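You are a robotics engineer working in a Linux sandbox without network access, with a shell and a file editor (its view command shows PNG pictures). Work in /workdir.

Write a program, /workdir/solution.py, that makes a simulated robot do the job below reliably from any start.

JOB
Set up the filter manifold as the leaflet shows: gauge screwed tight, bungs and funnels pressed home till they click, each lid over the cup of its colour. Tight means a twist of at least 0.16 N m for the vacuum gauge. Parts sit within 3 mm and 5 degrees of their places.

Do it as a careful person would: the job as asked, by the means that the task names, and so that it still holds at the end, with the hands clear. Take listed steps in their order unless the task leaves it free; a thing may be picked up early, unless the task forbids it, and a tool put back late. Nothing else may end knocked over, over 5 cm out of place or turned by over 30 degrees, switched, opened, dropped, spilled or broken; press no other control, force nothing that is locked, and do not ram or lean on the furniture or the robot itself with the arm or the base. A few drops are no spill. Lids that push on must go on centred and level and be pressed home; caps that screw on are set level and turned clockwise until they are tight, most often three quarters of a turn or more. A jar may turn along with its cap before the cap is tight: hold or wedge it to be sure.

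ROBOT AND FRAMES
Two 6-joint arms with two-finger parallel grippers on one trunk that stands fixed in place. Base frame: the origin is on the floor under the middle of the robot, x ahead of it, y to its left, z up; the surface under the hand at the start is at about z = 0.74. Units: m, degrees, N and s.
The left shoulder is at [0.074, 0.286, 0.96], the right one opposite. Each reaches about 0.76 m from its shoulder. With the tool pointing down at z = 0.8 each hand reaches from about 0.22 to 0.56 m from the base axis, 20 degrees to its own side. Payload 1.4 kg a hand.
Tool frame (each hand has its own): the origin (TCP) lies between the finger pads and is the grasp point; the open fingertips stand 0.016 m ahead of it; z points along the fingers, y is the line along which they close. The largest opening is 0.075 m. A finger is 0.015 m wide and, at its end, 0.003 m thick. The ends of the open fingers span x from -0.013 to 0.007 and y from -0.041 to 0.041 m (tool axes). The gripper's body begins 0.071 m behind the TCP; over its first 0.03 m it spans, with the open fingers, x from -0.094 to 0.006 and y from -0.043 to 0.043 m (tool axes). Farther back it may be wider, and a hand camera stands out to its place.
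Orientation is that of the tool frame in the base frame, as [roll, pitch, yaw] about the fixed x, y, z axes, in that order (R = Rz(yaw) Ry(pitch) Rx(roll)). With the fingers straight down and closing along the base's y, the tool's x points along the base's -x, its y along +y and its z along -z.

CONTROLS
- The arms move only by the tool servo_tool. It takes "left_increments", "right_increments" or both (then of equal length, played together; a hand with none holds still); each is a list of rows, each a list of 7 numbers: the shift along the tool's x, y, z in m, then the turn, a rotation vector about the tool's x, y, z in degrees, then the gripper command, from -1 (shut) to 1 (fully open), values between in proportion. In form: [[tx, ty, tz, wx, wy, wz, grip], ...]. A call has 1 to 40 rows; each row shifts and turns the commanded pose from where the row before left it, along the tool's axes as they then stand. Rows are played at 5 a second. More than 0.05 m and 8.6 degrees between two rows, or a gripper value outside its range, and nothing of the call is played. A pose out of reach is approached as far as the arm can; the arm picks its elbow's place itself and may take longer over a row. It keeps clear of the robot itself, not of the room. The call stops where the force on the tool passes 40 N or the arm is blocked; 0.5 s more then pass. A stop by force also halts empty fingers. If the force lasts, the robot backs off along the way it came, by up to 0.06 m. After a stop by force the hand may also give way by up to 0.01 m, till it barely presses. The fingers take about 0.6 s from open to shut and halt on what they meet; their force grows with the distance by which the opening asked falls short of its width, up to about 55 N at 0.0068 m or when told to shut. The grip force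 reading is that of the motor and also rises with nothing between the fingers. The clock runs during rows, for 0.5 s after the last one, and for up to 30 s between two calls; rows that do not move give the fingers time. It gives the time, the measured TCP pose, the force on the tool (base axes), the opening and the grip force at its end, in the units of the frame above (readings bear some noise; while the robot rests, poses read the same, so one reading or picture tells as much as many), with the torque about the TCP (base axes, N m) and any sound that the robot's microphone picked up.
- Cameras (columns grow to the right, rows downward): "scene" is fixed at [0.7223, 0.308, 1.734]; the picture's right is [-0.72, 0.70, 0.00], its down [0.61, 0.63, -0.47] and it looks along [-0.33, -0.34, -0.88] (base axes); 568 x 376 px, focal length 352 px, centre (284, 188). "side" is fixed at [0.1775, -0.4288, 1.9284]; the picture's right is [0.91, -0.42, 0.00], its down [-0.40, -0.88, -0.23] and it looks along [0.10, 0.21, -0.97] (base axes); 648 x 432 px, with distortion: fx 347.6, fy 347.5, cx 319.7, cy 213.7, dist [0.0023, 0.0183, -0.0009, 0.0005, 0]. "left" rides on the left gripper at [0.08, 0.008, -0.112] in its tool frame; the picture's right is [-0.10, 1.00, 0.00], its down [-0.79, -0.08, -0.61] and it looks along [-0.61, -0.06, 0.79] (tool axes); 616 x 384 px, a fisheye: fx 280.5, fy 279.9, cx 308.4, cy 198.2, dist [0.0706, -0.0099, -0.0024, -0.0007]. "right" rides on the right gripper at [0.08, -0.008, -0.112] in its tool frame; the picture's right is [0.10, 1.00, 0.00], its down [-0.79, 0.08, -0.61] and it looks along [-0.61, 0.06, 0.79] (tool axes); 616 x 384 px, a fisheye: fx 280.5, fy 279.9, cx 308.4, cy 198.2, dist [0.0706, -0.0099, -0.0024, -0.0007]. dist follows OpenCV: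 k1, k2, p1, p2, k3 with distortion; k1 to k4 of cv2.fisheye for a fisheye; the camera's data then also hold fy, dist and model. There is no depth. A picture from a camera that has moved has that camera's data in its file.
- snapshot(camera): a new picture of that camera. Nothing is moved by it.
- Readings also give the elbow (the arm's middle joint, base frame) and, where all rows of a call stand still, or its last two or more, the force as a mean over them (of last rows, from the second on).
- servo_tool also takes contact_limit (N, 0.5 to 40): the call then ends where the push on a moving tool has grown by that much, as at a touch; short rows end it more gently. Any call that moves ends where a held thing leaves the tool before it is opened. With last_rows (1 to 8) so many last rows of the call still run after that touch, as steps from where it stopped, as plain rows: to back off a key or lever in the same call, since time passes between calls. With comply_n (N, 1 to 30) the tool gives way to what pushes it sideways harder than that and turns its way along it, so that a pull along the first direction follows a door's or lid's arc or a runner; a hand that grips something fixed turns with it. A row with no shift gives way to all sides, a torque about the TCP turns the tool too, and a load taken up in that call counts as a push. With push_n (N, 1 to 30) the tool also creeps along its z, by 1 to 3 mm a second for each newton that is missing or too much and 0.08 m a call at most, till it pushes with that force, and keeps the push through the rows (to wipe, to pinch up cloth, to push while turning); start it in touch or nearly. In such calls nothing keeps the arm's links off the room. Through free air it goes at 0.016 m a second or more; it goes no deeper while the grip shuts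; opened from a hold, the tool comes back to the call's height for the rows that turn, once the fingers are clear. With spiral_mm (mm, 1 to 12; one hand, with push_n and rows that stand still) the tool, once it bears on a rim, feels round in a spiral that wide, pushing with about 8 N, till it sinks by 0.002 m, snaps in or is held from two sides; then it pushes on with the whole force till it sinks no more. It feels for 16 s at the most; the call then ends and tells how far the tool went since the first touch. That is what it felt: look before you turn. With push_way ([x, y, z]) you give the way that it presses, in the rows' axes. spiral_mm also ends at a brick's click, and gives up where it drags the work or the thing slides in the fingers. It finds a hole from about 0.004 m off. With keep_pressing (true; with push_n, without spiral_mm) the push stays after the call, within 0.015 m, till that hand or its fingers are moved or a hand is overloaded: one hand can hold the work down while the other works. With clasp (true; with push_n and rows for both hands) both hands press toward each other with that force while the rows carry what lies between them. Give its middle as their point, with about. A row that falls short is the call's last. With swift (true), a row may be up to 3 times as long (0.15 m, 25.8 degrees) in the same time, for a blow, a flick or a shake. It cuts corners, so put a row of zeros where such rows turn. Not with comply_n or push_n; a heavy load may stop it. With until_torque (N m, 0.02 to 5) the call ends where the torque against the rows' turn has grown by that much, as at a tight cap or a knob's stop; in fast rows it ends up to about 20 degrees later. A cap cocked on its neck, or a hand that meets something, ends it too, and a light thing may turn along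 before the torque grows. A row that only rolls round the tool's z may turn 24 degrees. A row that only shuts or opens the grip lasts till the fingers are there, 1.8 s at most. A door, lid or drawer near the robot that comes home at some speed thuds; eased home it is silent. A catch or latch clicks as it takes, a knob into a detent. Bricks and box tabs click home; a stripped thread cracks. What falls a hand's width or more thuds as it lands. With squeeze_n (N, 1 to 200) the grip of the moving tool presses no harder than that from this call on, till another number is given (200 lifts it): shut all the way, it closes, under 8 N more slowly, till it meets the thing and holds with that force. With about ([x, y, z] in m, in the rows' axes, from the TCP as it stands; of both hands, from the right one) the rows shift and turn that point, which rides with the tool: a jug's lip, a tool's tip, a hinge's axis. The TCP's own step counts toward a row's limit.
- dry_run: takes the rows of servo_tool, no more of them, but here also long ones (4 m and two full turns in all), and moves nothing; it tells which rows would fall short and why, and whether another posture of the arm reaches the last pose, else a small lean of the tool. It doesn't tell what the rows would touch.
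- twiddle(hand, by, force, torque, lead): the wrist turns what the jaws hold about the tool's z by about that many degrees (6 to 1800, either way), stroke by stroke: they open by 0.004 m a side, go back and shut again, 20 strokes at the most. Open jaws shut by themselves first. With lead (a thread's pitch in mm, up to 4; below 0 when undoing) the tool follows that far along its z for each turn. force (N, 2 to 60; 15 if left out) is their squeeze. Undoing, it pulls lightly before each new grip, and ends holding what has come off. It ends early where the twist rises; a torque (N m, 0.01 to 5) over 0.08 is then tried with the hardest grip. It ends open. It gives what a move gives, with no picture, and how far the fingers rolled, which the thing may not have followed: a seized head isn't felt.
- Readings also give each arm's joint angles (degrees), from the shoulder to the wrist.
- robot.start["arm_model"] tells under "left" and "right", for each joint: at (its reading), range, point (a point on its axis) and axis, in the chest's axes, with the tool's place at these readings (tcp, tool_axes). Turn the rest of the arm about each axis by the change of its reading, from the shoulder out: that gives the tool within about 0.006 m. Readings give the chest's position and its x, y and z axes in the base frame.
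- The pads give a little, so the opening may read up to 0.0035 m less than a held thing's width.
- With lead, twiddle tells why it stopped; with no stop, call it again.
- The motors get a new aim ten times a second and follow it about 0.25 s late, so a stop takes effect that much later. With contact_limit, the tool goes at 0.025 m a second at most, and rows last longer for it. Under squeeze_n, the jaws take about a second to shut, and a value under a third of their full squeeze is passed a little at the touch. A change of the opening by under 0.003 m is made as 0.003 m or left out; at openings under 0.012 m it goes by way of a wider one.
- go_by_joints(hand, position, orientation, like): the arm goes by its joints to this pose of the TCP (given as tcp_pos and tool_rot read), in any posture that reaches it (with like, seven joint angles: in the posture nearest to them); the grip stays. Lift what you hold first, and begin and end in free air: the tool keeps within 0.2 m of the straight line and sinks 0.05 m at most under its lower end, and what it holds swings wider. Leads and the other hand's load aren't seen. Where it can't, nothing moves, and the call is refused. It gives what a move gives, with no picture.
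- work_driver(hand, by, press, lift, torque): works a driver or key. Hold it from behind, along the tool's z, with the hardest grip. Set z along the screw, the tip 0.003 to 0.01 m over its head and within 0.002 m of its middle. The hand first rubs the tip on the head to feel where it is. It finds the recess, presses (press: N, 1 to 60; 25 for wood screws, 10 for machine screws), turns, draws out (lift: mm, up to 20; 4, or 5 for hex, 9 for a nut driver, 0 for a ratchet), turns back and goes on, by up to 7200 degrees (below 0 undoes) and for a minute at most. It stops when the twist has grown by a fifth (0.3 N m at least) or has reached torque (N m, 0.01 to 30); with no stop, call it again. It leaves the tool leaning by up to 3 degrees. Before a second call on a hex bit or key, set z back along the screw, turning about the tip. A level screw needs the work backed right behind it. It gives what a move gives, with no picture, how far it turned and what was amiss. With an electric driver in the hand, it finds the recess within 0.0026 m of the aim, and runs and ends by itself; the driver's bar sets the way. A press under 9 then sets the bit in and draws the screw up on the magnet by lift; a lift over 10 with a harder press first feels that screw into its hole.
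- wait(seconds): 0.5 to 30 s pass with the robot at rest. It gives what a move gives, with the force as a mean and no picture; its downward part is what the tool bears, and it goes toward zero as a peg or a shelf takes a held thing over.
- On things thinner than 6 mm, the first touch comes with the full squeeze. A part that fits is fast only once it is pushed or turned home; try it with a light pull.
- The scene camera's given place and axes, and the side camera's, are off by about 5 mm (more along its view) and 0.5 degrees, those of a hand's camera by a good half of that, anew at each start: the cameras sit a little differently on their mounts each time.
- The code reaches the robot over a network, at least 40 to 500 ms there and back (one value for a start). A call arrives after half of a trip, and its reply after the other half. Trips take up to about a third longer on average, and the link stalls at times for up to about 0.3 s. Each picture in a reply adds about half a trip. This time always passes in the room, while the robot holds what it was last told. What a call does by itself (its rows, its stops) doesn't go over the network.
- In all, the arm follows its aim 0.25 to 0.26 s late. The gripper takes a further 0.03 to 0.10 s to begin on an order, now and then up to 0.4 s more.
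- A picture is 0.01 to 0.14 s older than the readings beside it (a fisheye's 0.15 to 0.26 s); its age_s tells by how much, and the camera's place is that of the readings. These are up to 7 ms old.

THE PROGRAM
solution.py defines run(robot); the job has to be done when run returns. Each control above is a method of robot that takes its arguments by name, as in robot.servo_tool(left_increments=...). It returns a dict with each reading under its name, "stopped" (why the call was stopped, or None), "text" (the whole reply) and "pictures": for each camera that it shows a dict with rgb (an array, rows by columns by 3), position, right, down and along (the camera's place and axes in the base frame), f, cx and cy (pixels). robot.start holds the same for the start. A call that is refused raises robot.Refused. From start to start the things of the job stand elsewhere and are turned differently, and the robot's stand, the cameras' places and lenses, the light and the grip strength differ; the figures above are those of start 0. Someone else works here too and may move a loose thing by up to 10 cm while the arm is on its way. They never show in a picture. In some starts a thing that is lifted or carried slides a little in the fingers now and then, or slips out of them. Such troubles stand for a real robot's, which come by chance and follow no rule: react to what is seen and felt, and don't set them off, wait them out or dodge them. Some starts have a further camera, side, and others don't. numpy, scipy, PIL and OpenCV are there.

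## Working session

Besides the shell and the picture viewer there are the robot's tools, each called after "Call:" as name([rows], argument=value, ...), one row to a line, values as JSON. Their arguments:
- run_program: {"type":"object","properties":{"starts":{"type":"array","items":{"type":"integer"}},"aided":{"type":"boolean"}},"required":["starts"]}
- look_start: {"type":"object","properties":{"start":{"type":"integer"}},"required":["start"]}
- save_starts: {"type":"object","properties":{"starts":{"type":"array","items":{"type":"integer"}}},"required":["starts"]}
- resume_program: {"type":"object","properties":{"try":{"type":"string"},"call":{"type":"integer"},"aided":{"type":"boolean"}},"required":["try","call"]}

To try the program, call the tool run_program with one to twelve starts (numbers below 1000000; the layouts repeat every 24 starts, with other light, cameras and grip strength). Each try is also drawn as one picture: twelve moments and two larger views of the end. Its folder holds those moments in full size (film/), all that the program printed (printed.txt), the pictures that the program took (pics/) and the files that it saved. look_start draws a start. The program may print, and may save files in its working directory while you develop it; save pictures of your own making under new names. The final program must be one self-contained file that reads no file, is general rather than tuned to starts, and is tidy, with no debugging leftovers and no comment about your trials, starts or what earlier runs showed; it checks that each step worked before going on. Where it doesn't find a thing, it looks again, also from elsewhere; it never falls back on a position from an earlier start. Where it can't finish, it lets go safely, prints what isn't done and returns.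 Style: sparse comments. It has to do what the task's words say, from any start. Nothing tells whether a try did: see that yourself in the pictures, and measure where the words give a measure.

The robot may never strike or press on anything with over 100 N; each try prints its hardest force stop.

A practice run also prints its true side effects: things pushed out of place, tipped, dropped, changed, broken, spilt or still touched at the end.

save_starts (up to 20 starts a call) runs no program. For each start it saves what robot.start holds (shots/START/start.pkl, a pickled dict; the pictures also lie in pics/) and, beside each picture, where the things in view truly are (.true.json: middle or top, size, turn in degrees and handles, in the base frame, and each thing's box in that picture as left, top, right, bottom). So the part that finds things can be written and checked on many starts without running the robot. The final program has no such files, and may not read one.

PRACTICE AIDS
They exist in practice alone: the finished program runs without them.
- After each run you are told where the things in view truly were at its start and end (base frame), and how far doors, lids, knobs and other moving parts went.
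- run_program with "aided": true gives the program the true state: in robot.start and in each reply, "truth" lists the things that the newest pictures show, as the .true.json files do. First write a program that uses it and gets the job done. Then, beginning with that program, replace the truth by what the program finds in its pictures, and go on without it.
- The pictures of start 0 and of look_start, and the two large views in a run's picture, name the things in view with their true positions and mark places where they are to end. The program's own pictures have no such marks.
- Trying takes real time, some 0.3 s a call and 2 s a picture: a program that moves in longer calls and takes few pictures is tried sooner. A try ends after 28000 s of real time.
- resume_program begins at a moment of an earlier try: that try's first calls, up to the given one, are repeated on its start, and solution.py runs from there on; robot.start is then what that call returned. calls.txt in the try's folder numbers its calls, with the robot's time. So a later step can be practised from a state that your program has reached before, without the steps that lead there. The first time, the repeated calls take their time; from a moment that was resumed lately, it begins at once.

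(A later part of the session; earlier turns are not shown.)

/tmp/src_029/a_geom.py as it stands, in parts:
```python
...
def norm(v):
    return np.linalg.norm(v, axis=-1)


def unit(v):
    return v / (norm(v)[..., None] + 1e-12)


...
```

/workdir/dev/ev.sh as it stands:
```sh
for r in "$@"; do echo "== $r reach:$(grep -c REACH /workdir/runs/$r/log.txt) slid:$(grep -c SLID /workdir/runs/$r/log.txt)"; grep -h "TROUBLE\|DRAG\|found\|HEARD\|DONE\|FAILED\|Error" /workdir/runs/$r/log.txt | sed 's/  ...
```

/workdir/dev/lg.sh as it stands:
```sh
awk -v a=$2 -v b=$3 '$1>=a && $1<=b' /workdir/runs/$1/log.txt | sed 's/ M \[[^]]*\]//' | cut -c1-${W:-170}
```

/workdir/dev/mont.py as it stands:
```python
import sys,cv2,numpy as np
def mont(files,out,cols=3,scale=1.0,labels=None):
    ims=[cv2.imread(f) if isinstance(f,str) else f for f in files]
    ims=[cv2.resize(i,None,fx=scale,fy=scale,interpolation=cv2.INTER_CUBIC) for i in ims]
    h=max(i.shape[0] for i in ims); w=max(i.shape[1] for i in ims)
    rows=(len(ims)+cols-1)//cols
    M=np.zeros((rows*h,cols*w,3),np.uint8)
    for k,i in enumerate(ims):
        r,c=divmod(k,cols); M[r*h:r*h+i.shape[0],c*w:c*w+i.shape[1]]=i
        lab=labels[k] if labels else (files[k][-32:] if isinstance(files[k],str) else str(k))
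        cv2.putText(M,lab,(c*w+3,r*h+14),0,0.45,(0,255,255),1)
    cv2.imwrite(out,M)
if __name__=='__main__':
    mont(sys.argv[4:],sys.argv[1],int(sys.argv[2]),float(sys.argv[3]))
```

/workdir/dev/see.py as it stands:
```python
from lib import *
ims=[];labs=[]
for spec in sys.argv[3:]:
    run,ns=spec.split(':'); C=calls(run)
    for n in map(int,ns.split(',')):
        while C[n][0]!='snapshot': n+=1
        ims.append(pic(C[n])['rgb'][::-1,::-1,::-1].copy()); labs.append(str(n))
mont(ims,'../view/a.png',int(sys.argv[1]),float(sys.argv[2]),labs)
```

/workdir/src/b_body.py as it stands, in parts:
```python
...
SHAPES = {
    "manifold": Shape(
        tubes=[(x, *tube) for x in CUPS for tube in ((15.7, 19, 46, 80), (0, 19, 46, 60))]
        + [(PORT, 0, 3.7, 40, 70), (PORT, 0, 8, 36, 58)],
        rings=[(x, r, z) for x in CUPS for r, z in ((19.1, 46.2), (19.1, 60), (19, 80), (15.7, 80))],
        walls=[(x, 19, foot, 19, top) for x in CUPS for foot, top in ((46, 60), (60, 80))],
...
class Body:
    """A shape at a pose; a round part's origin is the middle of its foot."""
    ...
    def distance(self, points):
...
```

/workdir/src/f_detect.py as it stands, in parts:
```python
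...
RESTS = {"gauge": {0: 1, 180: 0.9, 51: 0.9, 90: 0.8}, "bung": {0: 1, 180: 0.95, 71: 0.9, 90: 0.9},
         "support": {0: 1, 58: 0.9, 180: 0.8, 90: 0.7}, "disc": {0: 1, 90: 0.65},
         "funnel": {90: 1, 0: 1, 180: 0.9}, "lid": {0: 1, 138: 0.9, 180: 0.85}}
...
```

Call:
run_program(starts=[120,121,122,123,124,125,126,127,128,129,130,131])

```text
start 120: the program ran to its end; ended at 1114 s after 625 calls; force stops 0; side effects: none; picture: runs/034_start120/film.png
truly, at the start (base frame, m): vacuum manifold middle [0.49, -0.291, 0.78], turned -90.0 degrees; filter support middle [0.44, -0.663, 0.768], turned 84.0 degrees; porous disc middle [0.669, -0.508, 0.745], turned -21.0 degrees; red funnel lid middle [0.27, -0.094, 0.754], turned 87.0 degrees; filter support middle [0.3, -0.707, 0.768], turned 155.0 degrees; porous disc middle [0.622, -0.39, 0.745], turned -45.0 degrees; green funnel lid middle [0.487, 0.159, 0.754], turned -76.0 degrees; filter support middle [0.596, -0.589, 0.768], turned 72.0 degrees; porous disc middle [0.399, -0.651, 0.745], turned 163.0 degrees; blue funnel lid middle [0.334, 0.107, 0.754], turned 166.0 degrees; rubber bung middle [0.564, -0.012, 0.754], turned -9.0 degrees; filter funnel middle [0.617, -0.285, 0.768], turned 69.0 degrees; rubber bung middle [0.286, 0.2, 0.754], turned -140.0 degrees; filter funnel middle [0.73, 0.115, 0.768], turned -15.0 degrees; rubber bung middle [0.368, -0.242, 0.754], turned -176.0 degrees; filter funnel middle [0.607, -0.169, 0.768], turned -127.0 degrees
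truly, at the end (base frame, m): vacuum manifold middle [0.49, -0.291, 0.78], turned -90.0 degrees; filter support middle [0.49, -0.34, 0.836], turned 133.0 degrees; porous disc middle [0.49, -0.16, 0.864], turned 39.0 degrees; red funnel lid middle [0.49, -0.16, 0.938], turned 28.0 degrees; filter support middle [0.49, -0.25, 0.836], turned -149.0 degrees; porous disc middle [0.491, -0.34, 0.864], turned -95.0 degrees; green funnel lid middle [0.489, -0.25, 0.938], turned -124.0 degrees; filter support middle [0.49, -0.16, 0.836], turned 109.0 degrees; porous disc middle [0.49, -0.25, 0.864], turned -158.0 degrees; blue funnel lid middle [0.49, -0.34, 0.938], turned 106.0 degrees; rubber bung middle [0.49, -0.16, 0.818], turned -22.0 degrees; filter funnel middle [0.49, -0.34, 0.894], turned -108.0 degrees; rubber bung middle [0.49, -0.34, 0.818], turned 162.0 degrees; filter funnel middle [0.49, -0.25, 0.894], turned -101.0 degrees; rubber bung middle [0.49, -0.25, 0.818], turned 172.0 degrees; filter funnel middle [0.49, -0.16, 0.894], turned 128.0 degrees

start 121: the program ran to its end; ended at 942 s after 624 calls; force stops 0; side effects: none; picture: runs/034_start121/film.png
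truly, at the start (base frame, m): vacuum manifold middle [0.49, -0.191, 0.78], turned -90.0 degrees; filter support middle [0.324, -0.236, 0.768], turned -166.0 degrees; porous disc middle [0.374, -0.373, 0.745], turned 171.0 degrees; red funnel lid middle [0.276, -0.14, 0.754], turned -156.0 degrees; filter support middle [0.458, -0.655, 0.768], turned -56.0 degrees; porous disc middle [0.661, -0.641, 0.745], turned 174.0 degrees; green funnel lid middle [0.603, -0.061, 0.754], turned 147.0 degrees; filter support middle [0.315, -0.537, 0.768], turned -75.0 degrees; porous disc middle [0.608, -0.296, 0.745], turned 96.0 degrees; blue funnel lid middle [0.66, 0.237, 0.754], turned -94.0 degrees; rubber bung middle [0.278, -0.022, 0.754], turned -76.0 degrees; filter funnel middle [0.62, 0.082, 0.768], turned 26.0 degrees; rubber bung middle [0.438, 0.173, 0.754], turned -119.0 degrees; filter funnel middle [0.367, -0.126, 0.768], turned -94.0 degrees; rubber bung middle [0.34, 0.07, 0.754], turned -100.0 degrees; filter funnel middle [0.434, 0.086, 0.768], turned -113.0 degrees
truly, at the end (base frame, m): vacuum manifold middle [0.49, -0.191, 0.78], turned -90.0 degrees; filter support middle [0.49, -0.24, 0.836], turned -165.0 degrees; porous disc middle [0.49, -0.15, 0.864], turned -154.0 degrees; red funnel lid middle [0.49, -0.061, 0.938], turned 168.0 degrees; filter support middle [0.49, -0.06, 0.836], turned 3.0 degrees; porous disc middle [0.489, -0.24, 0.864], turned -172.0 degrees; green funnel lid middle [0.489, -0.15, 0.938], turned 87.0 degrees; filter support middle [0.49, -0.15, 0.836], turned -5.0 degrees; porous disc middle [0.49, -0.06, 0.864], turned 69.0 degrees; blue funnel lid middle [0.489, -0.24, 0.938], turned -165.0 degrees; rubber bung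 middle [0.49, -0.24, 0.818], turned -112.0 degrees; filter funnel middle [0.49, -0.06, 0.894], turned -168.0 degrees; rubber bung middle [0.49, -0.06, 0.818], turned -131.0 degrees; filter funnel middle [0.49, -0.15, 0.894], turned -165.0 degrees; rubber bung middle [0.49, -0.15, 0.818], turned -135.0 degrees; filter funnel middle [0.49, -0.24, 0.894], turned 136.0 degrees

start 122: the program ran to its end; ended at 994 s after 671 calls; force stops 0; side effects: none; picture: runs/034_start122/film.png
truly, at the start (base frame, m): vacuum manifold middle [0.395, -0.132, 0.78], turned -88.0 degrees; filter support middle [0.409, -0.373, 0.768], turned -50.0 degrees; porous disc middle [0.529, -0.152, 0.745], turned 49.0 degrees; red funnel lid middle [0.278, -0.133, 0.754], turned 78.0 degrees; filter support middle [0.37, -0.589, 0.768], turned 36.0 degrees; porous disc middle [0.294, -0.461, 0.745], turned 14.0 degrees; green funnel lid middle [0.567, 0.236, 0.754], turned 164.0 degrees; filter support middle [0.597, -0.431, 0.768], turned 68.0 degrees; porous disc middle [0.515, -0.295, 0.745], turned -76.0 degrees; blue funnel lid middle [0.346, 0.257, 0.754], turned -166.0 degrees; rubber bung middle [0.176, 0.078, 0.754], turned -158.0 degrees; filter funnel middle [0.448, 0.146, 0.768], turned -73.0 degrees; rubber bung middle [0.361, 0.13, 0.754], turned 32.0 degrees; filter funnel middle [0.261, 0.163, 0.768], turned -12.0 degrees; rubber bung middle [0.271, 0.057, 0.754], turned 18.0 degrees; filter funnel middle [0.441, 0.254, 0.768], turned -68.0 degrees
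truly, at the end (base frame, m): vacuum manifold middle [0.395, -0.132, 0.78], turned -88.0 degrees; filter support middle [0.394, -0.091, 0.836], turned -3.0 degrees; porous disc middle [0.389, -0.002, 0.864], turned 33.0 degrees; red funnel lid middle [0.39, -0.001, 0.938], turned 127.0 degrees; filter support middle [0.397, -0.181, 0.836], turned 108.0 degrees; green funnel lid middle [0.393, -0.091, 0.938], turned 128.0 degrees; filter support middle [0.39, -0.002, 0.836], turned 115.0 degrees; porous disc middle [0.397, -0.181, 0.864], turned -36.0 degrees; blue funnel lid middle [0.397, -0.181, 0.938], turned 158.0 degrees; rubber bung middle [0.397, -0.182, 0.818], turned -97.0 degrees; filter funnel middle [0.39, -0.002, 0.894], turned -142.0 degrees; rubber bung middle [0.39, -0.002, 0.818], turned 7.0 degrees; filter funnel middle [0.394, -0.091, 0.894], turned -154.0 degrees; rubber bung middle [0.393, -0.092, 0.818], turned -6.0 degrees; filter funnel middle [0.397, -0.181, 0.894], turned 23.0 degrees; vacuum gauge middle [0.4, -0.257, 0.816], turned 179.0 degrees

start 123: the program ran to its end; ended at 962 s after 598 calls; force stops 0; side effects: none; picture: runs/034_start123/film.png
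truly, at the start (base frame, m): vacuum manifold middle [0.494, -0.078, 0.78], turned -83.0 degrees; filter support middle [0.374, -0.483, 0.768], turned 133.0 degrees; porous disc middle [0.359, -0.386, 0.745], turned 37.0 degrees; red funnel lid middle [0.295, 0.289, 0.754], turned -18.0 degrees; filter support middle [0.696, -0.381, 0.768], turned -100.0 degrees; porous disc middle [0.616, -0.258, 0.745], turned -19.0 degrees; green funnel lid middle [0.361, -0.062, 0.754], turned 92.0 degrees; filter support middle [0.623, -0.292, 0.768], turned 154.0 degrees; porous disc middle [0.646, -0.61, 0.745], turned 139.0 degrees; blue funnel lid middle [0.663, 0.242, 0.754], turned 4.0 degrees; rubber bung middle [0.421, 0.263, 0.754], turned -53.0 degrees; filter funnel middle [0.572, 0.304, 0.768], turned 15.0 degrees; rubber bung middle [0.437, 0.192, 0.754], turned 56.0 degrees; filter funnel middle [0.547, 0.193, 0.777], turned -87.0 degrees; rubber bung middle [0.276, 0.017, 0.754], turned 175.0 degrees; filter funnel middle [0.337, 0.145, 0.768], turned -79.0 degrees
truly, at the end (base frame, m): vacuum manifold middle [0.493, -0.078, 0.78], turned -83.0 degrees; filter support middle [0.5, -0.127, 0.836], turned -167.0 degrees; porous disc middle [0.477, 0.052, 0.864], turned 85.0 degrees; red funnel lid middle [0.477, 0.052, 0.938], turned -19.0 degrees; filter support middle [0.488, -0.038, 0.836], turned -54.0 degrees; porous disc middle [0.5, -0.127, 0.864], turned -7.0 degrees; green funnel lid middle [0.488, -0.038, 0.938], turned 116.0 degrees; filter support middle [0.477, 0.051, 0.836], turned -171.0 degrees; porous disc middle [0.488, -0.038, 0.864], turned -174.0 degrees; blue funnel lid middle [0.501, -0.127, 0.938], turned -44.0 degrees; rubber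 bung middle [0.488, -0.038, 0.818], turned -89.0 degrees; filter funnel middle [0.477, 0.051, 0.894], turned 72.0 degrees; rubber bung middle [0.477, 0.052, 0.818], turned 33.0 degrees; filter funnel middle [0.5, -0.127, 0.894], turned -135.0 degrees; rubber bung middle [0.5, -0.127, 0.818], turned 102.0 degrees; filter funnel middle [0.488, -0.038, 0.894], turned -156.0 degrees

start 124: the program ran to its end; ended at 1003 s after 670 calls; force stops 0; side effects: none; picture: runs/034_start124/film.png
truly, at the start (base frame, m): vacuum manifold middle [0.423, -0.244, 0.78], turned -90.0 degrees; filter support middle [0.34, -0.582, 0.768], turned 6.0 degrees; porous disc middle [0.358, -0.49, 0.745], turned 51.0 degrees; red funnel lid middle [0.23, 0.15, 0.754], turned 69.0 degrees; filter support middle [0.464, -0.637, 0.759], turned -50.0 degrees; porous disc middle [0.563, -0.427, 0.745], turned -173.0 degrees; green funnel lid middle [0.238, -0.107, 0.754], turned -145.0 degrees; filter support middle [0.637, -0.638, 0.768], turned -60.0 degrees; porous disc middle [0.568, -0.508, 0.745], turned -108.0 degrees; blue funnel lid middle [0.411, 0.078, 0.754], turned 35.0 degrees; rubber bung middle [0.581, 0.116, 0.754], turned -78.0 degrees; filter funnel middle [0.28, -0.283, 0.768], turned 55.0 degrees; rubber bung middle [0.407, 0.18, 0.754], turned -47.0 degrees; filter funnel middle [0.251, 0.052, 0.768], turned -104.0 degrees; rubber bung middle [0.335, 0.205, 0.754], turned -26.0 degrees; filter funnel middle [0.554, -0.194, 0.768], turned -97.0 degrees
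truly, at the end (base frame, m): vacuum manifold middle [0.422, -0.245, 0.78], turned -90.0 degrees; filter support middle [0.422, -0.204, 0.836], turned 66.0 degrees; red funnel lid middle [0.423, -0.114, 0.938], turned -75.0 degrees; filter support middle [0.423, -0.114, 0.836], turned 51.0 degrees; porous disc middle [0.422, -0.204, 0.864], turned -161.0 degrees; green funnel lid middle [0.422, -0.203, 0.938], turned 107.0 degrees; filter support middle [0.423, -0.294, 0.836], turned -37.0 degrees; porous disc middle [0.423, -0.114, 0.864], turned -58.0 degrees; blue funnel lid middle [0.422, -0.295, 0.938], turned -13.0 degrees; rubber bung middle [0.423, -0.114, 0.818], turned -101.0 degrees; filter funnel middle [0.422, -0.204, 0.894], turned 167.0 degrees; rubber bung middle [0.422, -0.294, 0.818], turned -97.0 degrees; filter funnel middle [0.423, -0.294, 0.894], turned -179.0 degrees; rubber bung middle [0.423, -0.204, 0.818], turned -74.0 degrees; filter funnel middle [0.423, -0.114, 0.894], turned 132.0 degrees; vacuum gauge middle [0.422, -0.369, 0.816], turned -1.0 degrees

start 125: the program ran to its end; ended at 1139 s after 698 calls; force stops 0; side effects: none; picture: runs/034_start125/film.png
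truly, at the start (base frame, m): vacuum manifold middle [0.362, -0.206, 0.78], turned 121.0 degrees; filter support middle [0.442, -0.491, 0.768], turned -34.0 degrees; porous disc middle [0.584, -0.264, 0.745], turned -29.0 degrees; red funnel lid middle [0.395, 0.064, 0.754], turned 79.0 degrees; filter support middle [0.738, -0.486, 0.768], turned -38.0 degrees; porous disc middle [0.602, -0.347, 0.745], turned 67.0 degrees; green funnel lid middle [0.629, 0.215, 0.754], turned 54.0 degrees; filter support middle [0.568, -0.685, 0.768], turned 143.0 degrees; porous disc middle [0.446, -0.576, 0.745], turned -84.0 degrees; blue funnel lid middle [0.48, 0.149, 0.754], turned 98.0 degrees; rubber bung middle [0.47, 0.319, 0.754], turned -31.0 degrees; filter funnel middle [0.594, -0.171, 0.768], turned 117.0 degrees; rubber bung middle [0.301, 0.151, 0.754], turned -26.0 degrees; filter funnel middle [0.571, -0.041, 0.768], turned -82.0 degrees; rubber bung middle [0.537, 0.065, 0.754], turned 70.0 degrees; filter funnel middle [0.736, 0.148, 0.768], turned -168.0 degrees
truly, at the end (base frame, m): vacuum manifold middle [0.363, -0.206, 0.78], turned 121.0 degrees; filter support middle [0.43, -0.317, 0.836], turned -9.0 degrees; porous disc middle [0.431, -0.317, 0.864], turned -20.0 degrees; red funnel lid middle [0.43, -0.317, 0.938], turned 31.0 degrees; filter support middle [0.337, -0.163, 0.836], turned 21.0 degrees; porous disc middle [0.337, -0.163, 0.864], turned -17.0 degrees; green funnel lid middle [0.384, -0.241, 0.938], turned 7.0 degrees; filter support middle [0.384, -0.241, 0.836], turned -169.0 degrees; porous disc middle [0.384, -0.241, 0.864], turned -29.0 degrees; blue funnel lid middle [0.337, -0.164, 0.938], turned 73.0 degrees; rubber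 bung middle [0.384, -0.241, 0.818], turned -90.0 degrees; filter funnel middle [0.43, -0.317, 0.894], turned -124.0 degrees; rubber bung middle [0.43, -0.317, 0.818], turned -86.0 degrees; filter funnel middle [0.337, -0.163, 0.894], turned 179.0 degrees; rubber bung middle [0.337, -0.164, 0.818], turned 33.0 degrees; filter funnel middle [0.384, -0.241, 0.894], turned -130.0 degrees

start 126: the program ran to its end; ended at 1144 s after 774 calls; force stops 0; side effects: none; picture: runs/034_start126/film.png
truly, at the start (base frame, m): vacuum manifold middle [0.49, -0.141, 0.78], turned -90.0 degrees; filter support middle [0.293, -0.39, 0.768], turned -119.0 degrees; porous disc middle [0.336, -0.305, 0.745], turned -139.0 degrees; red funnel lid middle [0.324, -0.07, 0.754], turned -177.0 degrees; filter support middle [0.68, -0.487, 0.768], turned -68.0 degrees; porous disc middle [0.616, -0.202, 0.745], turned 153.0 degrees; green funnel lid middle [0.417, 0.188, 0.754], turned -76.0 degrees; filter support middle [0.593, -0.652, 0.768], turned -99.0 degrees; porous disc middle [0.399, -0.512, 0.745], turned -66.0 degrees; blue funnel lid middle [0.547, 0.319, 0.754], turned 35.0 degrees; rubber bung middle [0.642, 0.362, 0.754], turned 108.0 degrees; filter funnel middle [0.605, -0.117, 0.768], turned 26.0 degrees; rubber bung middle [0.351, 0.07, 0.754], turned -121.0 degrees; filter funnel middle [0.315, 0.178, 0.768], turned 71.0 degrees; rubber bung middle [0.413, 0.297, 0.754], turned -19.0 degrees; filter funnel middle [0.671, 0.174, 0.768], turned 126.0 degrees
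truly, at the end (base frame, m): vacuum manifold middle [0.49, -0.141, 0.78], turned -90.0 degrees; filter support middle [0.49, -0.19, 0.836], turned -60.0 degrees; red funnel lid middle [0.491, -0.011, 0.938], turned 171.0 degrees; filter support middle [0.491, -0.01, 0.836], turned -31.0 degrees; porous disc middle [0.491, -0.01, 0.864], turned -180.0 degrees; green funnel lid middle [0.489, -0.1, 0.938], turned -100.0 degrees; filter support middle [0.49, -0.1, 0.836], turned -39.0 degrees; porous disc middle [0.49, -0.19, 0.864], turned -16.0 degrees; blue funnel lid middle [0.49, -0.191, 0.938], turned -13.0 degrees; rubber bung middle [0.49, -0.01, 0.818], turned 60.0 degrees; filter funnel middle [0.49, -0.1, 0.894], turned -18.0 degrees; rubber bung middle [0.49, -0.1, 0.818], turned -165.0 degrees; filter funnel middle [0.491, -0.01, 0.894], turned 143.0 degrees; rubber bung middle [0.49, -0.19, 0.818], turned -63.0 degrees; filter funnel middle [0.49, -0.19, 0.894], turned -95.0 degrees; vacuum gauge middle [0.49, -0.265, 0.816], turned 101.0 degrees

start 127: the program ran to its end; ended at 1002 s after 708 calls; force stops 0; side effects: none; picture: runs/034_start127/film.png
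truly, at the start (base frame, m): vacuum manifold middle [0.49, -0.191, 0.78], turned -90.0 degrees; filter support middle [0.319, -0.321, 0.768], turned 87.0 degrees; porous disc middle [0.598, -0.289, 0.745], turned -73.0 degrees; red funnel lid middle [0.298, -0.027, 0.754], turned 57.0 degrees; filter support middle [0.349, -0.474, 0.768], turned -128.0 degrees; porous disc middle [0.42, -0.577, 0.745], turned 65.0 degrees; green funnel lid middle [0.414, 0.053, 0.754], turned 43.0 degrees; filter support middle [0.554, -0.634, 0.768], turned 3.0 degrees; porous disc middle [0.404, -0.661, 0.745], turned 79.0 degrees; blue funnel lid middle [0.329, 0.231, 0.754], turned 124.0 degrees; rubber bung middle [0.413, 0.159, 0.754], turned 54.0 degrees; filter funnel middle [0.628, -0.179, 0.768], turned -3.0 degrees; rubber bung middle [0.286, -0.173, 0.754], turned 177.0 degrees; filter funnel middle [0.627, 0.178, 0.768], turned -136.0 degrees; rubber bung middle [0.485, 0.189, 0.754], turned -13.0 degrees; filter funnel middle [0.308, 0.079, 0.768], turned 178.0 degrees
truly, at the end (base frame, m): vacuum manifold middle [0.49, -0.191, 0.78], turned -90.0 degrees; filter support middle [0.49, -0.15, 0.836], turned 135.0 degrees; porous disc middle [0.49, -0.06, 0.864], turned -96.0 degrees; red funnel lid middle [0.489, -0.061, 0.938], turned 21.0 degrees; filter support middle [0.49, -0.24, 0.836], turned -80.0 degrees; porous disc middle [0.49, -0.24, 0.864], turned 112.0 degrees; green funnel lid middle [0.49, -0.151, 0.938], turned 19.0 degrees; filter support middle [0.49, -0.06, 0.836], turned 63.0 degrees; porous disc middle [0.49, -0.15, 0.864], turned 151.0 degrees; blue funnel lid middle [0.489, -0.24, 0.938], turned 76.0 degrees; rubber bung middle [0.49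, -0.06, 0.818], turned 40.0 degrees; filter funnel middle [0.49, -0.15, 0.894], turned 98.0 degrees; rubber bung middle [0.49, -0.15, 0.818], turned 117.0 degrees; filter funnel middle [0.49, -0.06, 0.894], turned 143.0 degrees; rubber bung middle [0.49, -0.24, 0.818], turned -34.0 degrees; filter funnel middle [0.49, -0.24, 0.894], turned -159.0 degrees

start 128: the program ran to its end; ended at 943 s after 629 calls; force stops 0; side effects: none; picture: runs/034_start128/film.png
truly, at the start (base frame, m): vacuum manifold middle [0.426, -0.149, 0.78], turned -87.0 degrees; filter support middle [0.55, -0.053, 0.768], turned -83.0 degrees; porous disc middle [0.379, -0.388, 0.745], turned 33.0 degrees; red funnel lid middle [0.26, 0.246, 0.754], turned 102.0 degrees; filter support middle [0.633, -0.568, 0.768], turned 173.0 degrees; porous disc middle [0.322, -0.563, 0.745], turned 146.0 degrees; green funnel lid middle [0.696, 0.183, 0.754], turned -78.0 degrees; filter support middle [0.54, -0.386, 0.768], turned 73.0 degrees; porous disc middle [0.309, -0.429, 0.745], turned -64.0 degrees; blue funnel lid middle [0.442, 0.267, 0.754], turned 170.0 degrees; rubber bung middle [0.255, -0.092, 0.754], turned 45.0 degrees; filter funnel middle [0.258, -0.2, 0.768], turned -117.0 degrees; rubber bung middle [0.355, 0.197, 0.754], turned -107.0 degrees; filter funnel middle [0.541, 0.13, 0.768], turned 91.0 degrees; rubber bung middle [0.376, 0.353, 0.754], turned -161.0 degrees; filter funnel middle [0.538, 0.321, 0.768], turned 169.0 degrees
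truly, at the end (base frame, m): vacuum manifold middle [0.426, -0.149, 0.78], turned -88.0 degrees; filter support middle [0.424, -0.109, 0.836], turned -84.0 degrees; porous disc middle [0.424, -0.109, 0.864], turned 70.0 degrees; red funnel lid middle [0.421, -0.018, 0.938], turned 138.0 degrees; filter support middle [0.421, -0.019, 0.836], turned -127.0 degrees; porous disc middle [0.428, -0.199, 0.864], turned -153.0 degrees; green funnel lid middle [0.424, -0.109, 0.938], turned -114.0 degrees; filter support middle [0.428, -0.199, 0.836], turned 97.0 degrees; porous disc middle [0.421, -0.019, 0.864], turned -4.0 degrees; blue funnel lid middle [0.429, -0.199, 0.938], turned 121.0 degrees; rubber bung middle [0.428, -0.199, 0.818], turned -3.0 degrees; filter funnel middle [0.424, -0.109, 0.894], turned -165.0 degrees; rubber bung middle [0.42, -0.019, 0.818], turned -118.0 degrees; filter funnel middle [0.421, -0.019, 0.894], turned 132.0 degrees; rubber bung middle [0.424, -0.109, 0.818], turned 20.0 degrees; filter funnel middle [0.428, -0.199, 0.894], turned 161.0 degrees

start 129: the program ran to its end; ended at 1522 s after 716 calls; force stops 0; side effects: none; picture: runs/034_start129/film.png
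truly, at the start (base frame, m): vacuum manifold middle [0.474, -0.176, 0.78], turned 113.0 degrees; filter support middle [0.447, -0.686, 0.768], turned 120.0 degrees; porous disc middle [0.273, -0.239, 0.745], turned 170.0 degrees; red funnel lid middle [0.638, 0.085, 0.754], turned -16.0 degrees; filter support middle [0.25, -0.515, 0.768], turned -73.0 degrees; porous disc middle [0.581, -0.658, 0.745], turned 67.0 degrees; green funnel lid middle [0.349, 0.149, 0.754], turned -74.0 degrees; filter support middle [0.592, -0.489, 0.768], turned 178.0 degrees; porous disc middle [0.287, -0.366, 0.745], turned -97.0 degrees; blue funnel lid middle [0.33, 0.243, 0.754], turned -154.0 degrees; rubber bung middle [0.24, 0.16, 0.754], turned 152.0 degrees; filter funnel middle [0.531, 0.068, 0.768], turned -157.0 degrees; rubber bung middle [0.469, 0.192, 0.754], turned -78.0 degrees; filter funnel middle [0.276, -0.087, 0.768], turned 33.0 degrees; rubber bung middle [0.397, 0.055, 0.754], turned 149.0 degrees; filter funnel middle [0.551, 0.273, 0.768], turned -123.0 degrees
truly, at the end (base frame, m): vacuum manifold middle [0.474, -0.176, 0.78], turned 113.0 degrees; filter support middle [0.455, -0.13, 0.836], turned -169.0 degrees; porous disc middle [0.49, -0.214, 0.864], turned 124.0 degrees; red funnel lid middle [0.524, -0.297, 0.938], turned -111.0 degrees; filter support middle [0.49, -0.214, 0.836], turned 12.0 degrees; porous disc middle [0.455, -0.131, 0.864], turned 115.0 degrees; green funnel lid middle [0.489, -0.213, 0.938], turned -122.0 degrees; filter support middle [0.524, -0.297, 0.836], turned -158.0 degrees; porous disc middle [0.524, -0.297, 0.864], turned -49.0 degrees; blue funnel lid middle [0.455, -0.13, 0.938], turned 169.0 degrees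; rubber bung middle [0.524, -0.297, 0.818], turned 68.0 degrees; filter funnel middle [0.455, -0.13, 0.894], turned -155.0 degrees; rubber bung middle [0.49, -0.214, 0.818], turned -118.0 degrees; filter funnel middle [0.524, -0.297, 0.894], turned -95.0 degrees; rubber bung middle [0.455, -0.131, 0.818], turned 126.0 degrees; filter funnel middle [0.49, -0.214, 0.894], turned -164.0 degrees

start 130: the program ran to its end; ended at 2371 s after 646 calls; force stops 0; side effects: none; picture: runs/034_start130/film.png
truly, at the start (base frame, m): vacuum manifold middle [0.433, -0.127, 0.78], turned -92.0 degrees; filter support middle [0.273, -0.207, 0.768], turned 132.0 degrees; porous disc middle [0.291, -0.102, 0.745], turned 124.0 degrees; red funnel lid middle [0.309, -0.024, 0.754], turned 95.0 degrees; filter support middle [0.563, -0.279, 0.768], turned 143.0 degrees; porous disc middle [0.588, -0.421, 0.745], turned 164.0 degrees; green funnel lid middle [0.237, 0.071, 0.754], turned -119.0 degrees; filter support middle [0.307, -0.55, 0.768], turned 13.0 degrees; porous disc middle [0.267, -0.401, 0.745], turned -138.0 degrees; blue funnel lid middle [0.627, 0.054, 0.754], turned 94.0 degrees; rubber bung middle [0.323, 0.116, 0.754], turned 132.0 degrees; filter funnel middle [0.225, 0.321, 0.768], turned -179.0 degrees; rubber bung middle [0.271, 0.24, 0.754], turned 36.0 degrees; filter funnel middle [0.491, 0.16, 0.768], turned -4.0 degrees; rubber bung middle [0.404, 0.242, 0.754], turned 48.0 degrees; filter funnel middle [0.587, 0.275, 0.768], turned -147.0 degrees
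truly, at the end (base frame, m): vacuum manifold middle [0.433, -0.127, 0.78], turned -92.0 degrees; filter support middle [0.435, -0.086, 0.836], turned -168.0 degrees; porous disc middle [0.291, -0.102, 0.745], turned 124.0 degrees; red funnel lid middle [0.309, -0.024, 0.754], turned 95.0 degrees; filter support middle [0.534, -0.21, 0.773], turned -122.0 degrees; porous disc middle [0.588, -0.421, 0.745], turned 164.0 degrees; green funnel lid middle [0.237, 0.071, 0.754], turned -119.0 degrees; filter support middle [0.431, -0.176, 0.836], turned 85.0 degrees; porous disc middle [0.267, -0.401, 0.745], turned -138.0 degrees; blue funnel lid middle [0.627, 0.054, 0.754], turned 94.0 degrees; rubber bung middle [0.434, -0.086, 0.818], turned 96.0 degrees; filter funnel middle [0.225, 0.321, 0.768], turned -179.0 degrees; rubber bung middle [0.438, 0.004, 0.818], turned 0.0 degrees; filter funnel middle [0.491, 0.16, 0.768], turned -4.0 degrees; rubber bung middle [0.431, -0.176, 0.818], turned 11.0 degrees; filter funnel middle [0.587, 0.275, 0.768], turned -147.0 degrees
Gave up: a support was not found. Not done: support over the red cup, disc over the red cup, disc over the green cup, disc over the blue cup, funnel over the red cup, funnel over the green cup, funnel over the blue cup, lid over the red cup, lid over the green cup, lid over the blue cup.

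start 131: the program ran to its end; ended at 1049 s after 676 calls; force stops 0; side effects: none; picture: runs/034_start131/film.png
truly, at the start (base frame, m): vacuum manifold middle [0.456, -0.331, 0.78], turned -87.0 degrees; filter support middle [0.292, -0.572, 0.768], turned 140.0 degrees; porous disc middle [0.278, -0.65, 0.745], turned -93.0 degrees; red funnel lid middle [0.284, -0.257, 0.754], turned 168.0 degrees; filter support middle [0.388, -0.609, 0.768], turned 19.0 degrees; porous disc middle [0.271, -0.356, 0.745], turned -62.0 degrees; green funnel lid middle [0.558, 0.018, 0.754], turned 119.0 degrees; filter support middle [0.395, -0.702, 0.768], turned -163.0 degrees; porous disc middle [0.567, -0.526, 0.745], turned 53.0 degrees; blue funnel lid middle [0.432, 0.05, 0.754], turned -93.0 degrees; rubber bung middle [0.323, -0.083, 0.754], turned 143.0 degrees; filter funnel middle [0.419, -0.066, 0.768], turned -86.0 degrees; rubber bung middle [0.257, -0.001, 0.754], turned 30.0 degrees; filter funnel middle [0.697, 0.015, 0.768], turned 179.0 degrees; rubber bung middle [0.244, 0.068, 0.754], turned -119.0 degrees; filter funnel middle [0.343, 0.089, 0.768], turned 92.0 degrees
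truly, at the end (base frame, m): vacuum manifold middle [0.455, -0.331, 0.78], turned -87.0 degrees; filter support middle [0.457, -0.38, 0.836], turned 172.0 degrees; porous disc middle [0.457, -0.38, 0.864], turned -48.0 degrees; red funnel lid middle [0.448, -0.201, 0.938], turned 84.0 degrees; filter support middle [0.453, -0.291, 0.836], turned 67.0 degrees; porous disc middle [0.453, -0.291, 0.864], turned -13.0 degrees; green funnel lid middle [0.453, -0.29, 0.938], turned 82.0 degrees; filter support middle [0.449, -0.201, 0.836], turned -104.0 degrees; porous disc middle [0.449, -0.201, 0.864], turned 63.0 degrees; blue funnel lid middle [0.457, -0.38, 0.938], turned -92.0 degrees; rubber bung middle [0.457, -0.381, 0.818], turned 95.0 degrees; filter funnel middle [0.449, -0.201, 0.894], turned -159.0 degrees; rubber bung middle [0.453, -0.291, 0.818], turned -42.0 degrees; filter funnel middle [0.453, -0.291, 0.894], turned 67.0 degrees; rubber bung middle [0.449, -0.201, 0.818], turned 170.0 degrees; filter funnel middle [0.457, -0.38, 0.894], turned -108.0 degrees
```

```bash
cd /workdir/dev; N=14 sh ev.sh $(cd ../runs; ls -d 034*) | cut -c1-190
```

```text
== 034_start120 reach:0 slid:5
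625 1114 DONE cpu 81 []
== 034_start121 reach:0 slid:0
369 573 DRAG  disc at 659.6 -651.6 745.0 tilt 0 -43.1 25.3 -0.0
383 598  found  disc at 627.6 -630.7 745.0 tilt 0 {}
624 942 DONE cpu 83 []
== 034_start122 reach:0 slid:1
321 511 TROUBLE a disc is not where it was
329 522  found  disc at 499.1 -357.5 745.0 tilt 0 {}
490 726 TROUBLE a funnel would not go in
671 994 DONE cpu 94 []
== 034_start123 reach:0 slid:2
558 901 TROUBLE a lid is not where it was
564 911  found red lid at 323.3 206.3 754.0 tilt 0 {}
598 962 DONE cpu 70 []
== 034_start124 reach:0 slid:5
448 698 TROUBLE a funnel is not at its place
456 712  found  funnel at 586.9 -362.8 767.7 tilt 90 {}
670 1003 DONE cpu 103 []
== 034_start125 reach:0 slid:2
290 525 TROUBLE a support is not where it was
299 546  found  support at 275.2 113.5 759.5 tilt 58 {}
698 1138 DONE cpu 112 []
== 034_start126 reach:0 slid:8
189 356 TROUBLE a bung would not go in
573 854 TROUBLE a funnel would not go in
774 1144 DONE cpu 89 []
== 034_start127 reach:0 slid:6
178 323 TROUBLE a bung is not where it was
184 332  found  bung at 388.4 234.5 754.0 tilt 0 {}
708 1002 DONE cpu 83 []
== 034_start128 reach:1 slid:2
538 823 TROUBLE a lid has moved
629 943 DONE cpu 84 []
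== 034_start129 reach:1 slid:0
533 1058 TROUBLE a funnel is not at its place
580 1241  found {('funnel', None): 1}
580 1241 TROUBLE a funnel was not found
592 1274  found  funnel at 501.5 -295.8 767.7 tilt 90 {}
595 1286 TROUBLE a funnel is not where it was
603 1302  found {}
716 1522 DONE cpu 203 []
== 034_start130 reach:0 slid:0
217 402 TROUBLE a support is not where it was
231 450  found  support at 527.8 -184.1 759.5 tilt 58 {}
233 460 TROUBLE a support is not where it was
280 714  found {('support', None): 1}
359 1046  found  support at 526.4 -182.4 759.5 tilt 58 {}
364 1078 TROUBLE a support is not where it was
411 1330  found {('support', None): 1}
456 1440  found  support at 526.1 -183.4 759.5 tilt 58 {}
460 1454 TROUBLE a support is not where it was
507 1684  found {('support', None): 1}
507 1684 TROUBLE a support was not found
523 1753  found  support at 524.5 -188.7 759.5 tilt 58 {}
526 1768 TROUBLE a support is not where it was
575 1989  found {('support', None): 1}
== 034_start131 reach:0 slid:6
481 762 TROUBLE a funnel would not go in
676 1049 DONE cpu 80 []
```

```bash
cd /workdir/dev; W=200 sh lg.sh 034_start130 212 240; python see.py 3 0.9 034_start130:217,223,227,231,233,364
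```

```text
212 394   press 10 p 431.5 -174.2 847.5 F [-0.1, -0.1, 10.9] gap 23.4  
213 395   press 4 p 431.6 -174.0 847.9 F [-3.7, -2.6, 7.0] gap 23.4  
213 395   withdraw p 431.6 -174.0 847.9 F [-3.7, -2.6, 7.0] gap 23.4 
215 399 CARRY right  support at 563.3 -277.9 768.0 tilt 0 pitch 6 roll 3 cost 0.0 -> ('support', 1) pitch 6 roll 6 cost 0.0 grip (54, 35, 7, 0, 0) cpu 36
217 402   refit support 12.5 12.3 4.5 q 0.09
217 402 TROUBLE a support is not where it was p 564.0 -278.1 862.7 F [5.2, 0.0, -0.8] gap 68.2 
217 402   withdraw p 564.0 -278.1 862.7 F [5.2, 0.0, -0.8] gap 68.2 
219 406 SEARCH {('support', None): 1}
231 450  found  support at 527.8 -184.1 759.5 tilt 58 {}
231 450 CARRY right  support at 527.8 -184.1 759.5 tilt 58 pitch 28 roll 82 cost 0.3 -> ('support', 0) pitch 30 roll 3 cost 0.2 grip (54, 35, 7, 0, 0) cpu 73
233 460   refit support -1.6 0.6 0.1 q 0.22
233 460 TROUBLE a support is not where it was p 529.3 -202.2 845.5 F [-4.9, 0.5, -0.1] gap 69.2 
233 460   withdraw p 529.3 -202.2 845.5 F [-4.9, 0.5, -0.1] gap 69.2 
235 464 SEARCH {('support', None): 1}
```

View /workdir/view/a.png

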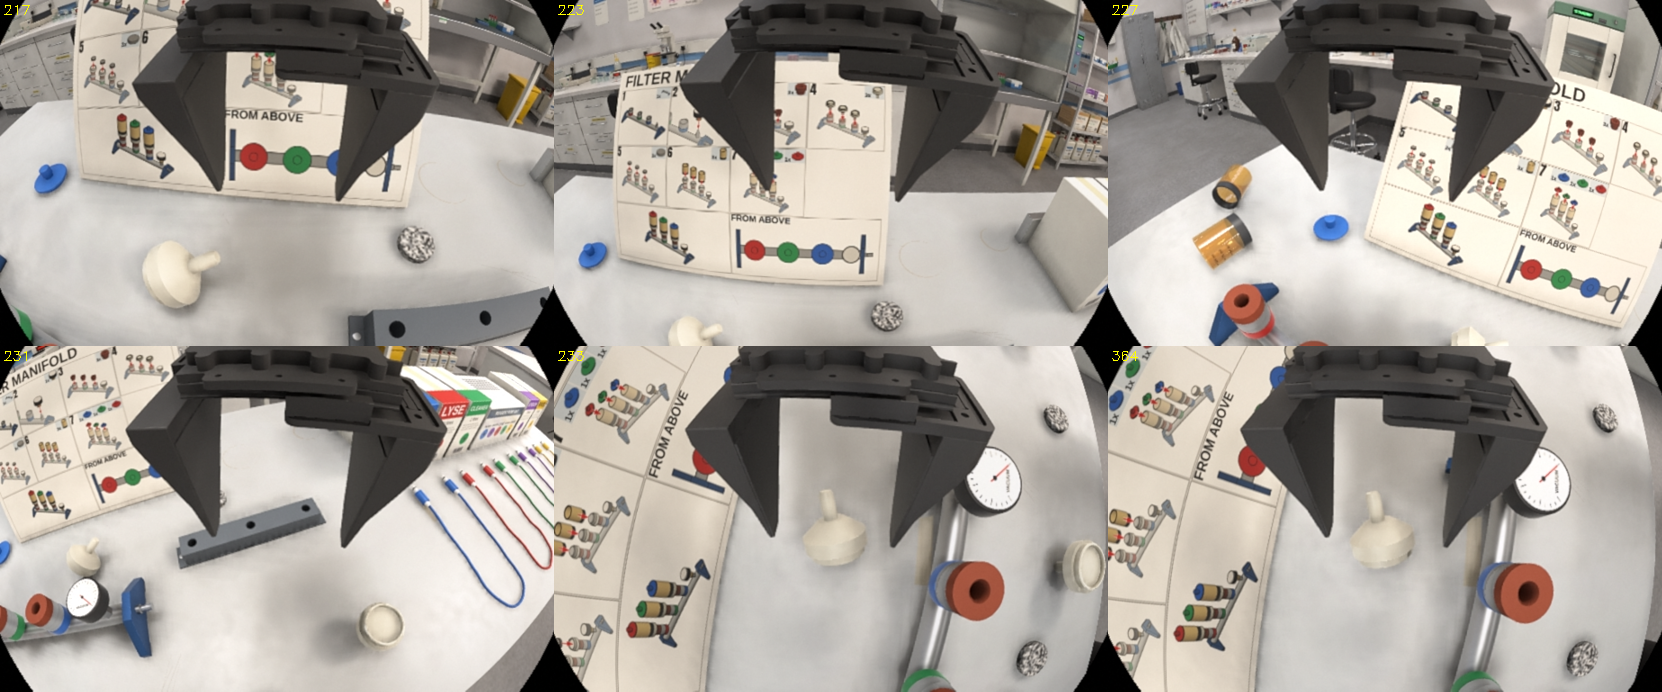

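```bash
cd /workdir/dev; sed -n '70,100p' ../src/b_body.py; python - <<'E'
from lib import *
rng=np.random.default_rng(0)
for k in RESTS:
    S=SHAPES[k]; c=S.corners; r=np.hypot(c[:,0],c[:,1]); P=np.unique(np.round(np.r_[np.c_[r,c[:,2]],np.c_[-r,c[:,2]]],5),axis=0)
    pts=rng.uniform([-.035,-.035,0],[.035,.035,.08],(200000,3)); b=Body(k,np.zeros(3),np.eye(3)); com=pts[b.distance(pts)<0].mean(0)[2]
    H=ConvexHull(P); V=P[H.vertices]; print(k,'com %.1f'%(1e3*com))
    for a,b in zip(V,np.roll(V,-1,0)):
        t=unit(b-a); n=np.array([t[1],-t[0]])
        if n[0]<-1e-6: continue
        s=(np.array([0,com])-a)@t; print('   tilt %.0f len %.1f margin %.1f'%(np.degrees(np.arccos(-n[1])),1e3*norm(b-a),1e3*min(s,norm(b-a)-s)))
E
```

```text
    "gauge": Shape(
        tubes=[(0, 4, 10, 0, 18), (0, 0, 24, 17, 37)],
        rings=[(0, 10, 0), (0, 24, 17), (0, 24, 36.7), (0, 22, 37)],
        walls=[(0, 10, 0, 10, 17), (0, 24, 17, 24, 37)],
        paints=[("black", 0, 24, 26), ("black", 0, 18, 17), ("white", 0, 14, 37)]),
    "bung": Shape(
        tubes=[(0, 7.5, 13.6, 0, 17), (0, 7.5, 19, 16, 28)],
        rings=[(0, 13.6, 0.5), (0, 18.9, 15.8), (0, 19, 28), (0, 7.5, 28)],
        walls=[(0, 14, 0, 14, 16), (0, 19, 16, 19, 28)],
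        paints=[("brown", 0, 14, 28), ("brown", 0, 19, 22), ("brown", 0, 13.6, 8)]),
    "support": Shape(
        tubes=[(0, 0, 5.5, 0, 30), (0, 0, 12, 26, 33), (0, 0, 19, 32, 38), (0, 0, 27, 37, 49),
               (0, 21.3, 23.6, 48, 56)],
        rings=[(0, 5.2, 0), (0, 26.8, 37), (0, 27, 49), (0, 23.5, 56), (0, 21.4, 56), (0, 21.2, 51.2)],
        walls=[(0, 5.2, 0, 5.2, 22), (0, 10, 24, 26.8, 37), (0, 27, 37, 27, 49), (0, 23.5, 49, 23.5, 56)],
        paints=[("cream", 0, 14, 51), ("cream", 0, 27, 43), ("cream", 0, 19, 33)]),
    "disc": Shape(
        tubes=[(0, 0, 20, 0, 10)], rings=[(0, 20, 1), (0, 20, 9.7)], walls=[(0, 20, 0, 20, 10)],
        paints=[("speckled", 0, 7, 10), ("speckled", 0, 15, 10)]),
    "funnel": Shape(
        tubes=[(0, 25.5, 27.7, 0, 75)],
        rings=[(0, 27.5, 0), (0, 25.5, 0), (0, 27.5, 16), (0, 27.6, 75)],
        walls=[(0, 27.6, 0, 27.6, 16), (0, 27.6, 16, 27.6, 75)],
        paints=[("black", 0, 27.7, 8), ("black", 0, 25.5, 8), ("amber", 0, 27.7, 40), ("amber", 0, 27.7, 65)]),
    "lid": Shape(
        tubes=[(0, 0, 22, 0, 9), (0, 0, 29, 7.7, 10), (0, 0, 7, 9, 17), (0, 0, 8.8, 16, 28)],
        rings=[(0, 22, 0), (0, 29, 7.7), (0, 29, 10), (0, 8.6, 16), (0, 8.6, 28)],
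        walls=[(0, 22, 0, 22, 8), (0, 8.7, 16, 8.7, 28)],
        paints=[(None, 0, 25, 10), (None, 0, 14, 10), (None, 0, 16, 0)]),
}

gauge com 24.9
   tilt 0 len 20.0 margin 10.0
   tilt 51 len 22.0 margin 9.1
   tilt 90 len 20.0 margin 7.9
   tilt 180 len 48.0 margin 24.0
bung com 17.0
   tilt 0 len 27.2 margin 13.6
   tilt 71 len 16.9 margin 5.1
   tilt 90 len 12.0 margin 1.0
   tilt 180 len 38.0 margin 19.0
support com 39.6
   tilt 0 len 11.0 margin 5.5
   tilt 60 len 42.8 margin 11.3
   tilt 90 len 12.0 margin 2.6
   tilt 116 len 7.8 margin 3.3
   tilt 180 len 47.2 margin 23.6
disc com 5.0
   tilt 0 len 40.0 margin 20.0
   tilt 90 len 10.0 margin 5.0
   tilt 180 len 40.0 margin 20.0
funnel com 37.5
   tilt 0 len 55.4 margin 27.7
   tilt 90 len 75.0 margin 37.5
   tilt 180 len 55.4 margin 27.7
lid com 8.1
   tilt 180 len 17.6 margin 8.8
   tilt 0 len 44.0 margin 22.0
   tilt 48 len 10.4 margin -8.8
   tilt 90 len 2.3 margin 0.4
   tilt 138 len 27.1 margin 6.7
```

```bash
cd /workdir/dev; W=200 sh lg.sh 034_start124 412 450; echo; W=200 sh lg.sh 034_start129 498 534;  W=200 sh lg.sh 034_start129 590 612; python see.py 3 0.9 034_start124:425,428,448 034_start129:512,520,533
```

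```text
412 648   inspect ('funnel', 0) True -0.2 -0.1 3.0 tilt 0.4 q 0.86 true 
414 650   inspect ('funnel', 0) True -0.3 -0.1 2.6 tilt 0.5 q 0.90 true 
415 652   shut p 426.2 -111.9 919.8 F [3.7, 2.3, 0.4] gap 54.4 
417 655   press 12 p 425.5 -112.9 917.7 F [4.3, 1.3, 11.7] gap 54.1  
418 657   press 19 p 424.8 -112.7 915.7 F [4.0, 0.3, 19.7] gap 54.1 snap 
419 658   press 10 p 424.9 -112.6 916.7 F [-3.2, -1.8, 8.5] gap 54.1  
420 659   press 4 p 425.4 -112.7 916.8 F [-4.5, -2.2, 5.6] gap 54.1  
420 659   withdraw p 425.4 -112.7 916.8 F [-4.5, -2.2, 5.6] gap 54.1 
422 663 CARRY right  funnel at 285.8 -281.7 767.7 tilt 90 pitch 32 roll -61 cost 1.2 -> ('funnel', 2) pitch 60 roll 57 cost 1.0 grip (55.5, 30, 0, 0, 0.1) cpu 63
424 666   refit funnel 0.4 -0.7 0.4 q 0.63
426 668   refit funnel -0.7 0.1 0.9 q 0.64
429 671   refit funnel -0.2 -0.2 1.3 q 0.71
430 673   shut p 282.3 -287.0 768.9 F [-2.0, 1.2, 2.6] gap 53.6 
434 680   sight 0.2 0.2 0.6 q 0.71 
436 682   sight -0.2 0.1 0.4 q 0.67 
438 685   press 3.5 p 427.9 -292.3 902.2 F [-1.5, 0.8, 0.6] gap 53.6  above 3.1
439 686   press 3.5 p 428.7 -291.7 901.7 F [-2.4, -0.9, 4.5] gap 53.6  above 2.6
439 686   withdraw p 428.7 -291.7 901.7 F [-2.4, -0.9, 4.5] gap 53.6 
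443 693   inspect ('funnel', 2) True 0.4 0.4 2.4 tilt 0.6 q 0.82 true 
445 696   inspect ('funnel', 2) True 0.2 0.8 2.3 tilt 0.5 q 0.71 true 
448 698   inspect ('funnel', 2) False 0.0 0.0 0.0 tilt 0.1 q 0.00 true 
448 698 TROUBLE a funnel is not at its place p 428.0 -292.0 919.7 F [-1.5, 0.9, 0.4] gap 70.6 
448 698   withdraw p 428.0 -292.0 919.7 F [-1.5, 0.9, 0.4] gap 70.6 
450 702 SEARCH {('funnel', None): 1}

503 999   press 2.5 p 256.1 -164.6 772.5 F [-2.2, 5.7, 0.6] gap 55.2  above -84.8
504 1001   press 2.5 p 256.0 -164.3 769.0 F [1.5, -5.4, 3.8] gap 55.2  above -88.2
505 1002   press 2.5 p 255.8 -164.2 768.8 F [2.4, -4.5, 5.1] gap 55.2  above -88.5
507 1007 CARRY right  funnel at 256.1 -147.5 767.7 tilt 90 pitch 42 roll 91 cost 0.8 -> ('funnel', 1) pitch 48 roll -11 cost 1.1 grip (55.5, 30, 0, 0, 0.1) cpu 70
510 1017   refit funnel 1.9 -1.2 1.1 q 0.77
512 1020   refit funnel -0.6 -0.4 1.7 q 0.86
514 1023   refit funnel -0.2 0.1 2.1 q 0.88
515 1025   shut p 257.8 -156.4 770.1 F [-0.8, -0.2, 1.6] gap 54.3 
519 1034   sight -1.3 0.6 -0.1 q 0.76 
521 1036   sight -2.0 -0.6 0.1 q 0.72 
523 1041   press 3.5 p 490.5 -213.9 903.1 F [0.0, -0.5, 1.1] gap 54.3  above 1.8
524 1042   press 3.5 p 491.5 -214.4 901.9 F [-4.8, -1.5, 7.0] gap 54.3  above 0.6
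524 1042   withdraw p 491.5 -214.4 901.9 F [-4.8, -1.5, 7.0] gap 54.3 
528 1050   inspect ('funnel', 1) True -0.7 -0.1 2.2 tilt 0.8 q 0.89 true 
530 1053   inspect ('funnel', 1) True -0.6 -0.0 2.1 tilt 0.7 q 0.78 true 
533 1058   inspect ('funnel', 1) False 0.0 0.0 0.0 tilt 0.4 q 0.00 true 
533 1058 TROUBLE a funnel is not at its place p 491.6 -214.3 919.8 F [0.5, 0.1, 0.5] gap 68.3 
533 1058   withdraw p 491.6 -214.3 919.8 F [0.5, 0.1, 0.5] gap 68.3 
592 1274  found  funnel at 501.5 -295.8 767.7 tilt 90 {}
592 1274 CARRY right  funnel at 501.5 -295.8 767.7 tilt 90 pitch 54 roll -13 cost 2.4 ->  funnel at 256.0 -88.0 767.7 tilt 90 pitch 54 roll -52 cost 2.5 grip (55.5, 4, 0, 0, 1) cpu 184
595 1286   refit funnel 11.8 -16.3 4.0 q 0.16
595 1286 TROUBLE a funnel is not where it was p 482.5 -298.7 836.7 F [-1.4, 0.0, 1.7] gap 70.0 
595 1286   withdraw p 482.5 -298.7 836.7 F [-1.4, 0.0, 1.7] gap 70.0 
597 1290 SEARCH {('funnel', None): 1}
603 1302  found {}
605 1307   inspect ('funnel', 1) True -0.6 0.2 2.2 tilt 1.1 q 0.72 true 
607 1310   inspect ('funnel', 1) True -0.5 -0.0 1.6 tilt 1.6 q 0.64 true 
```

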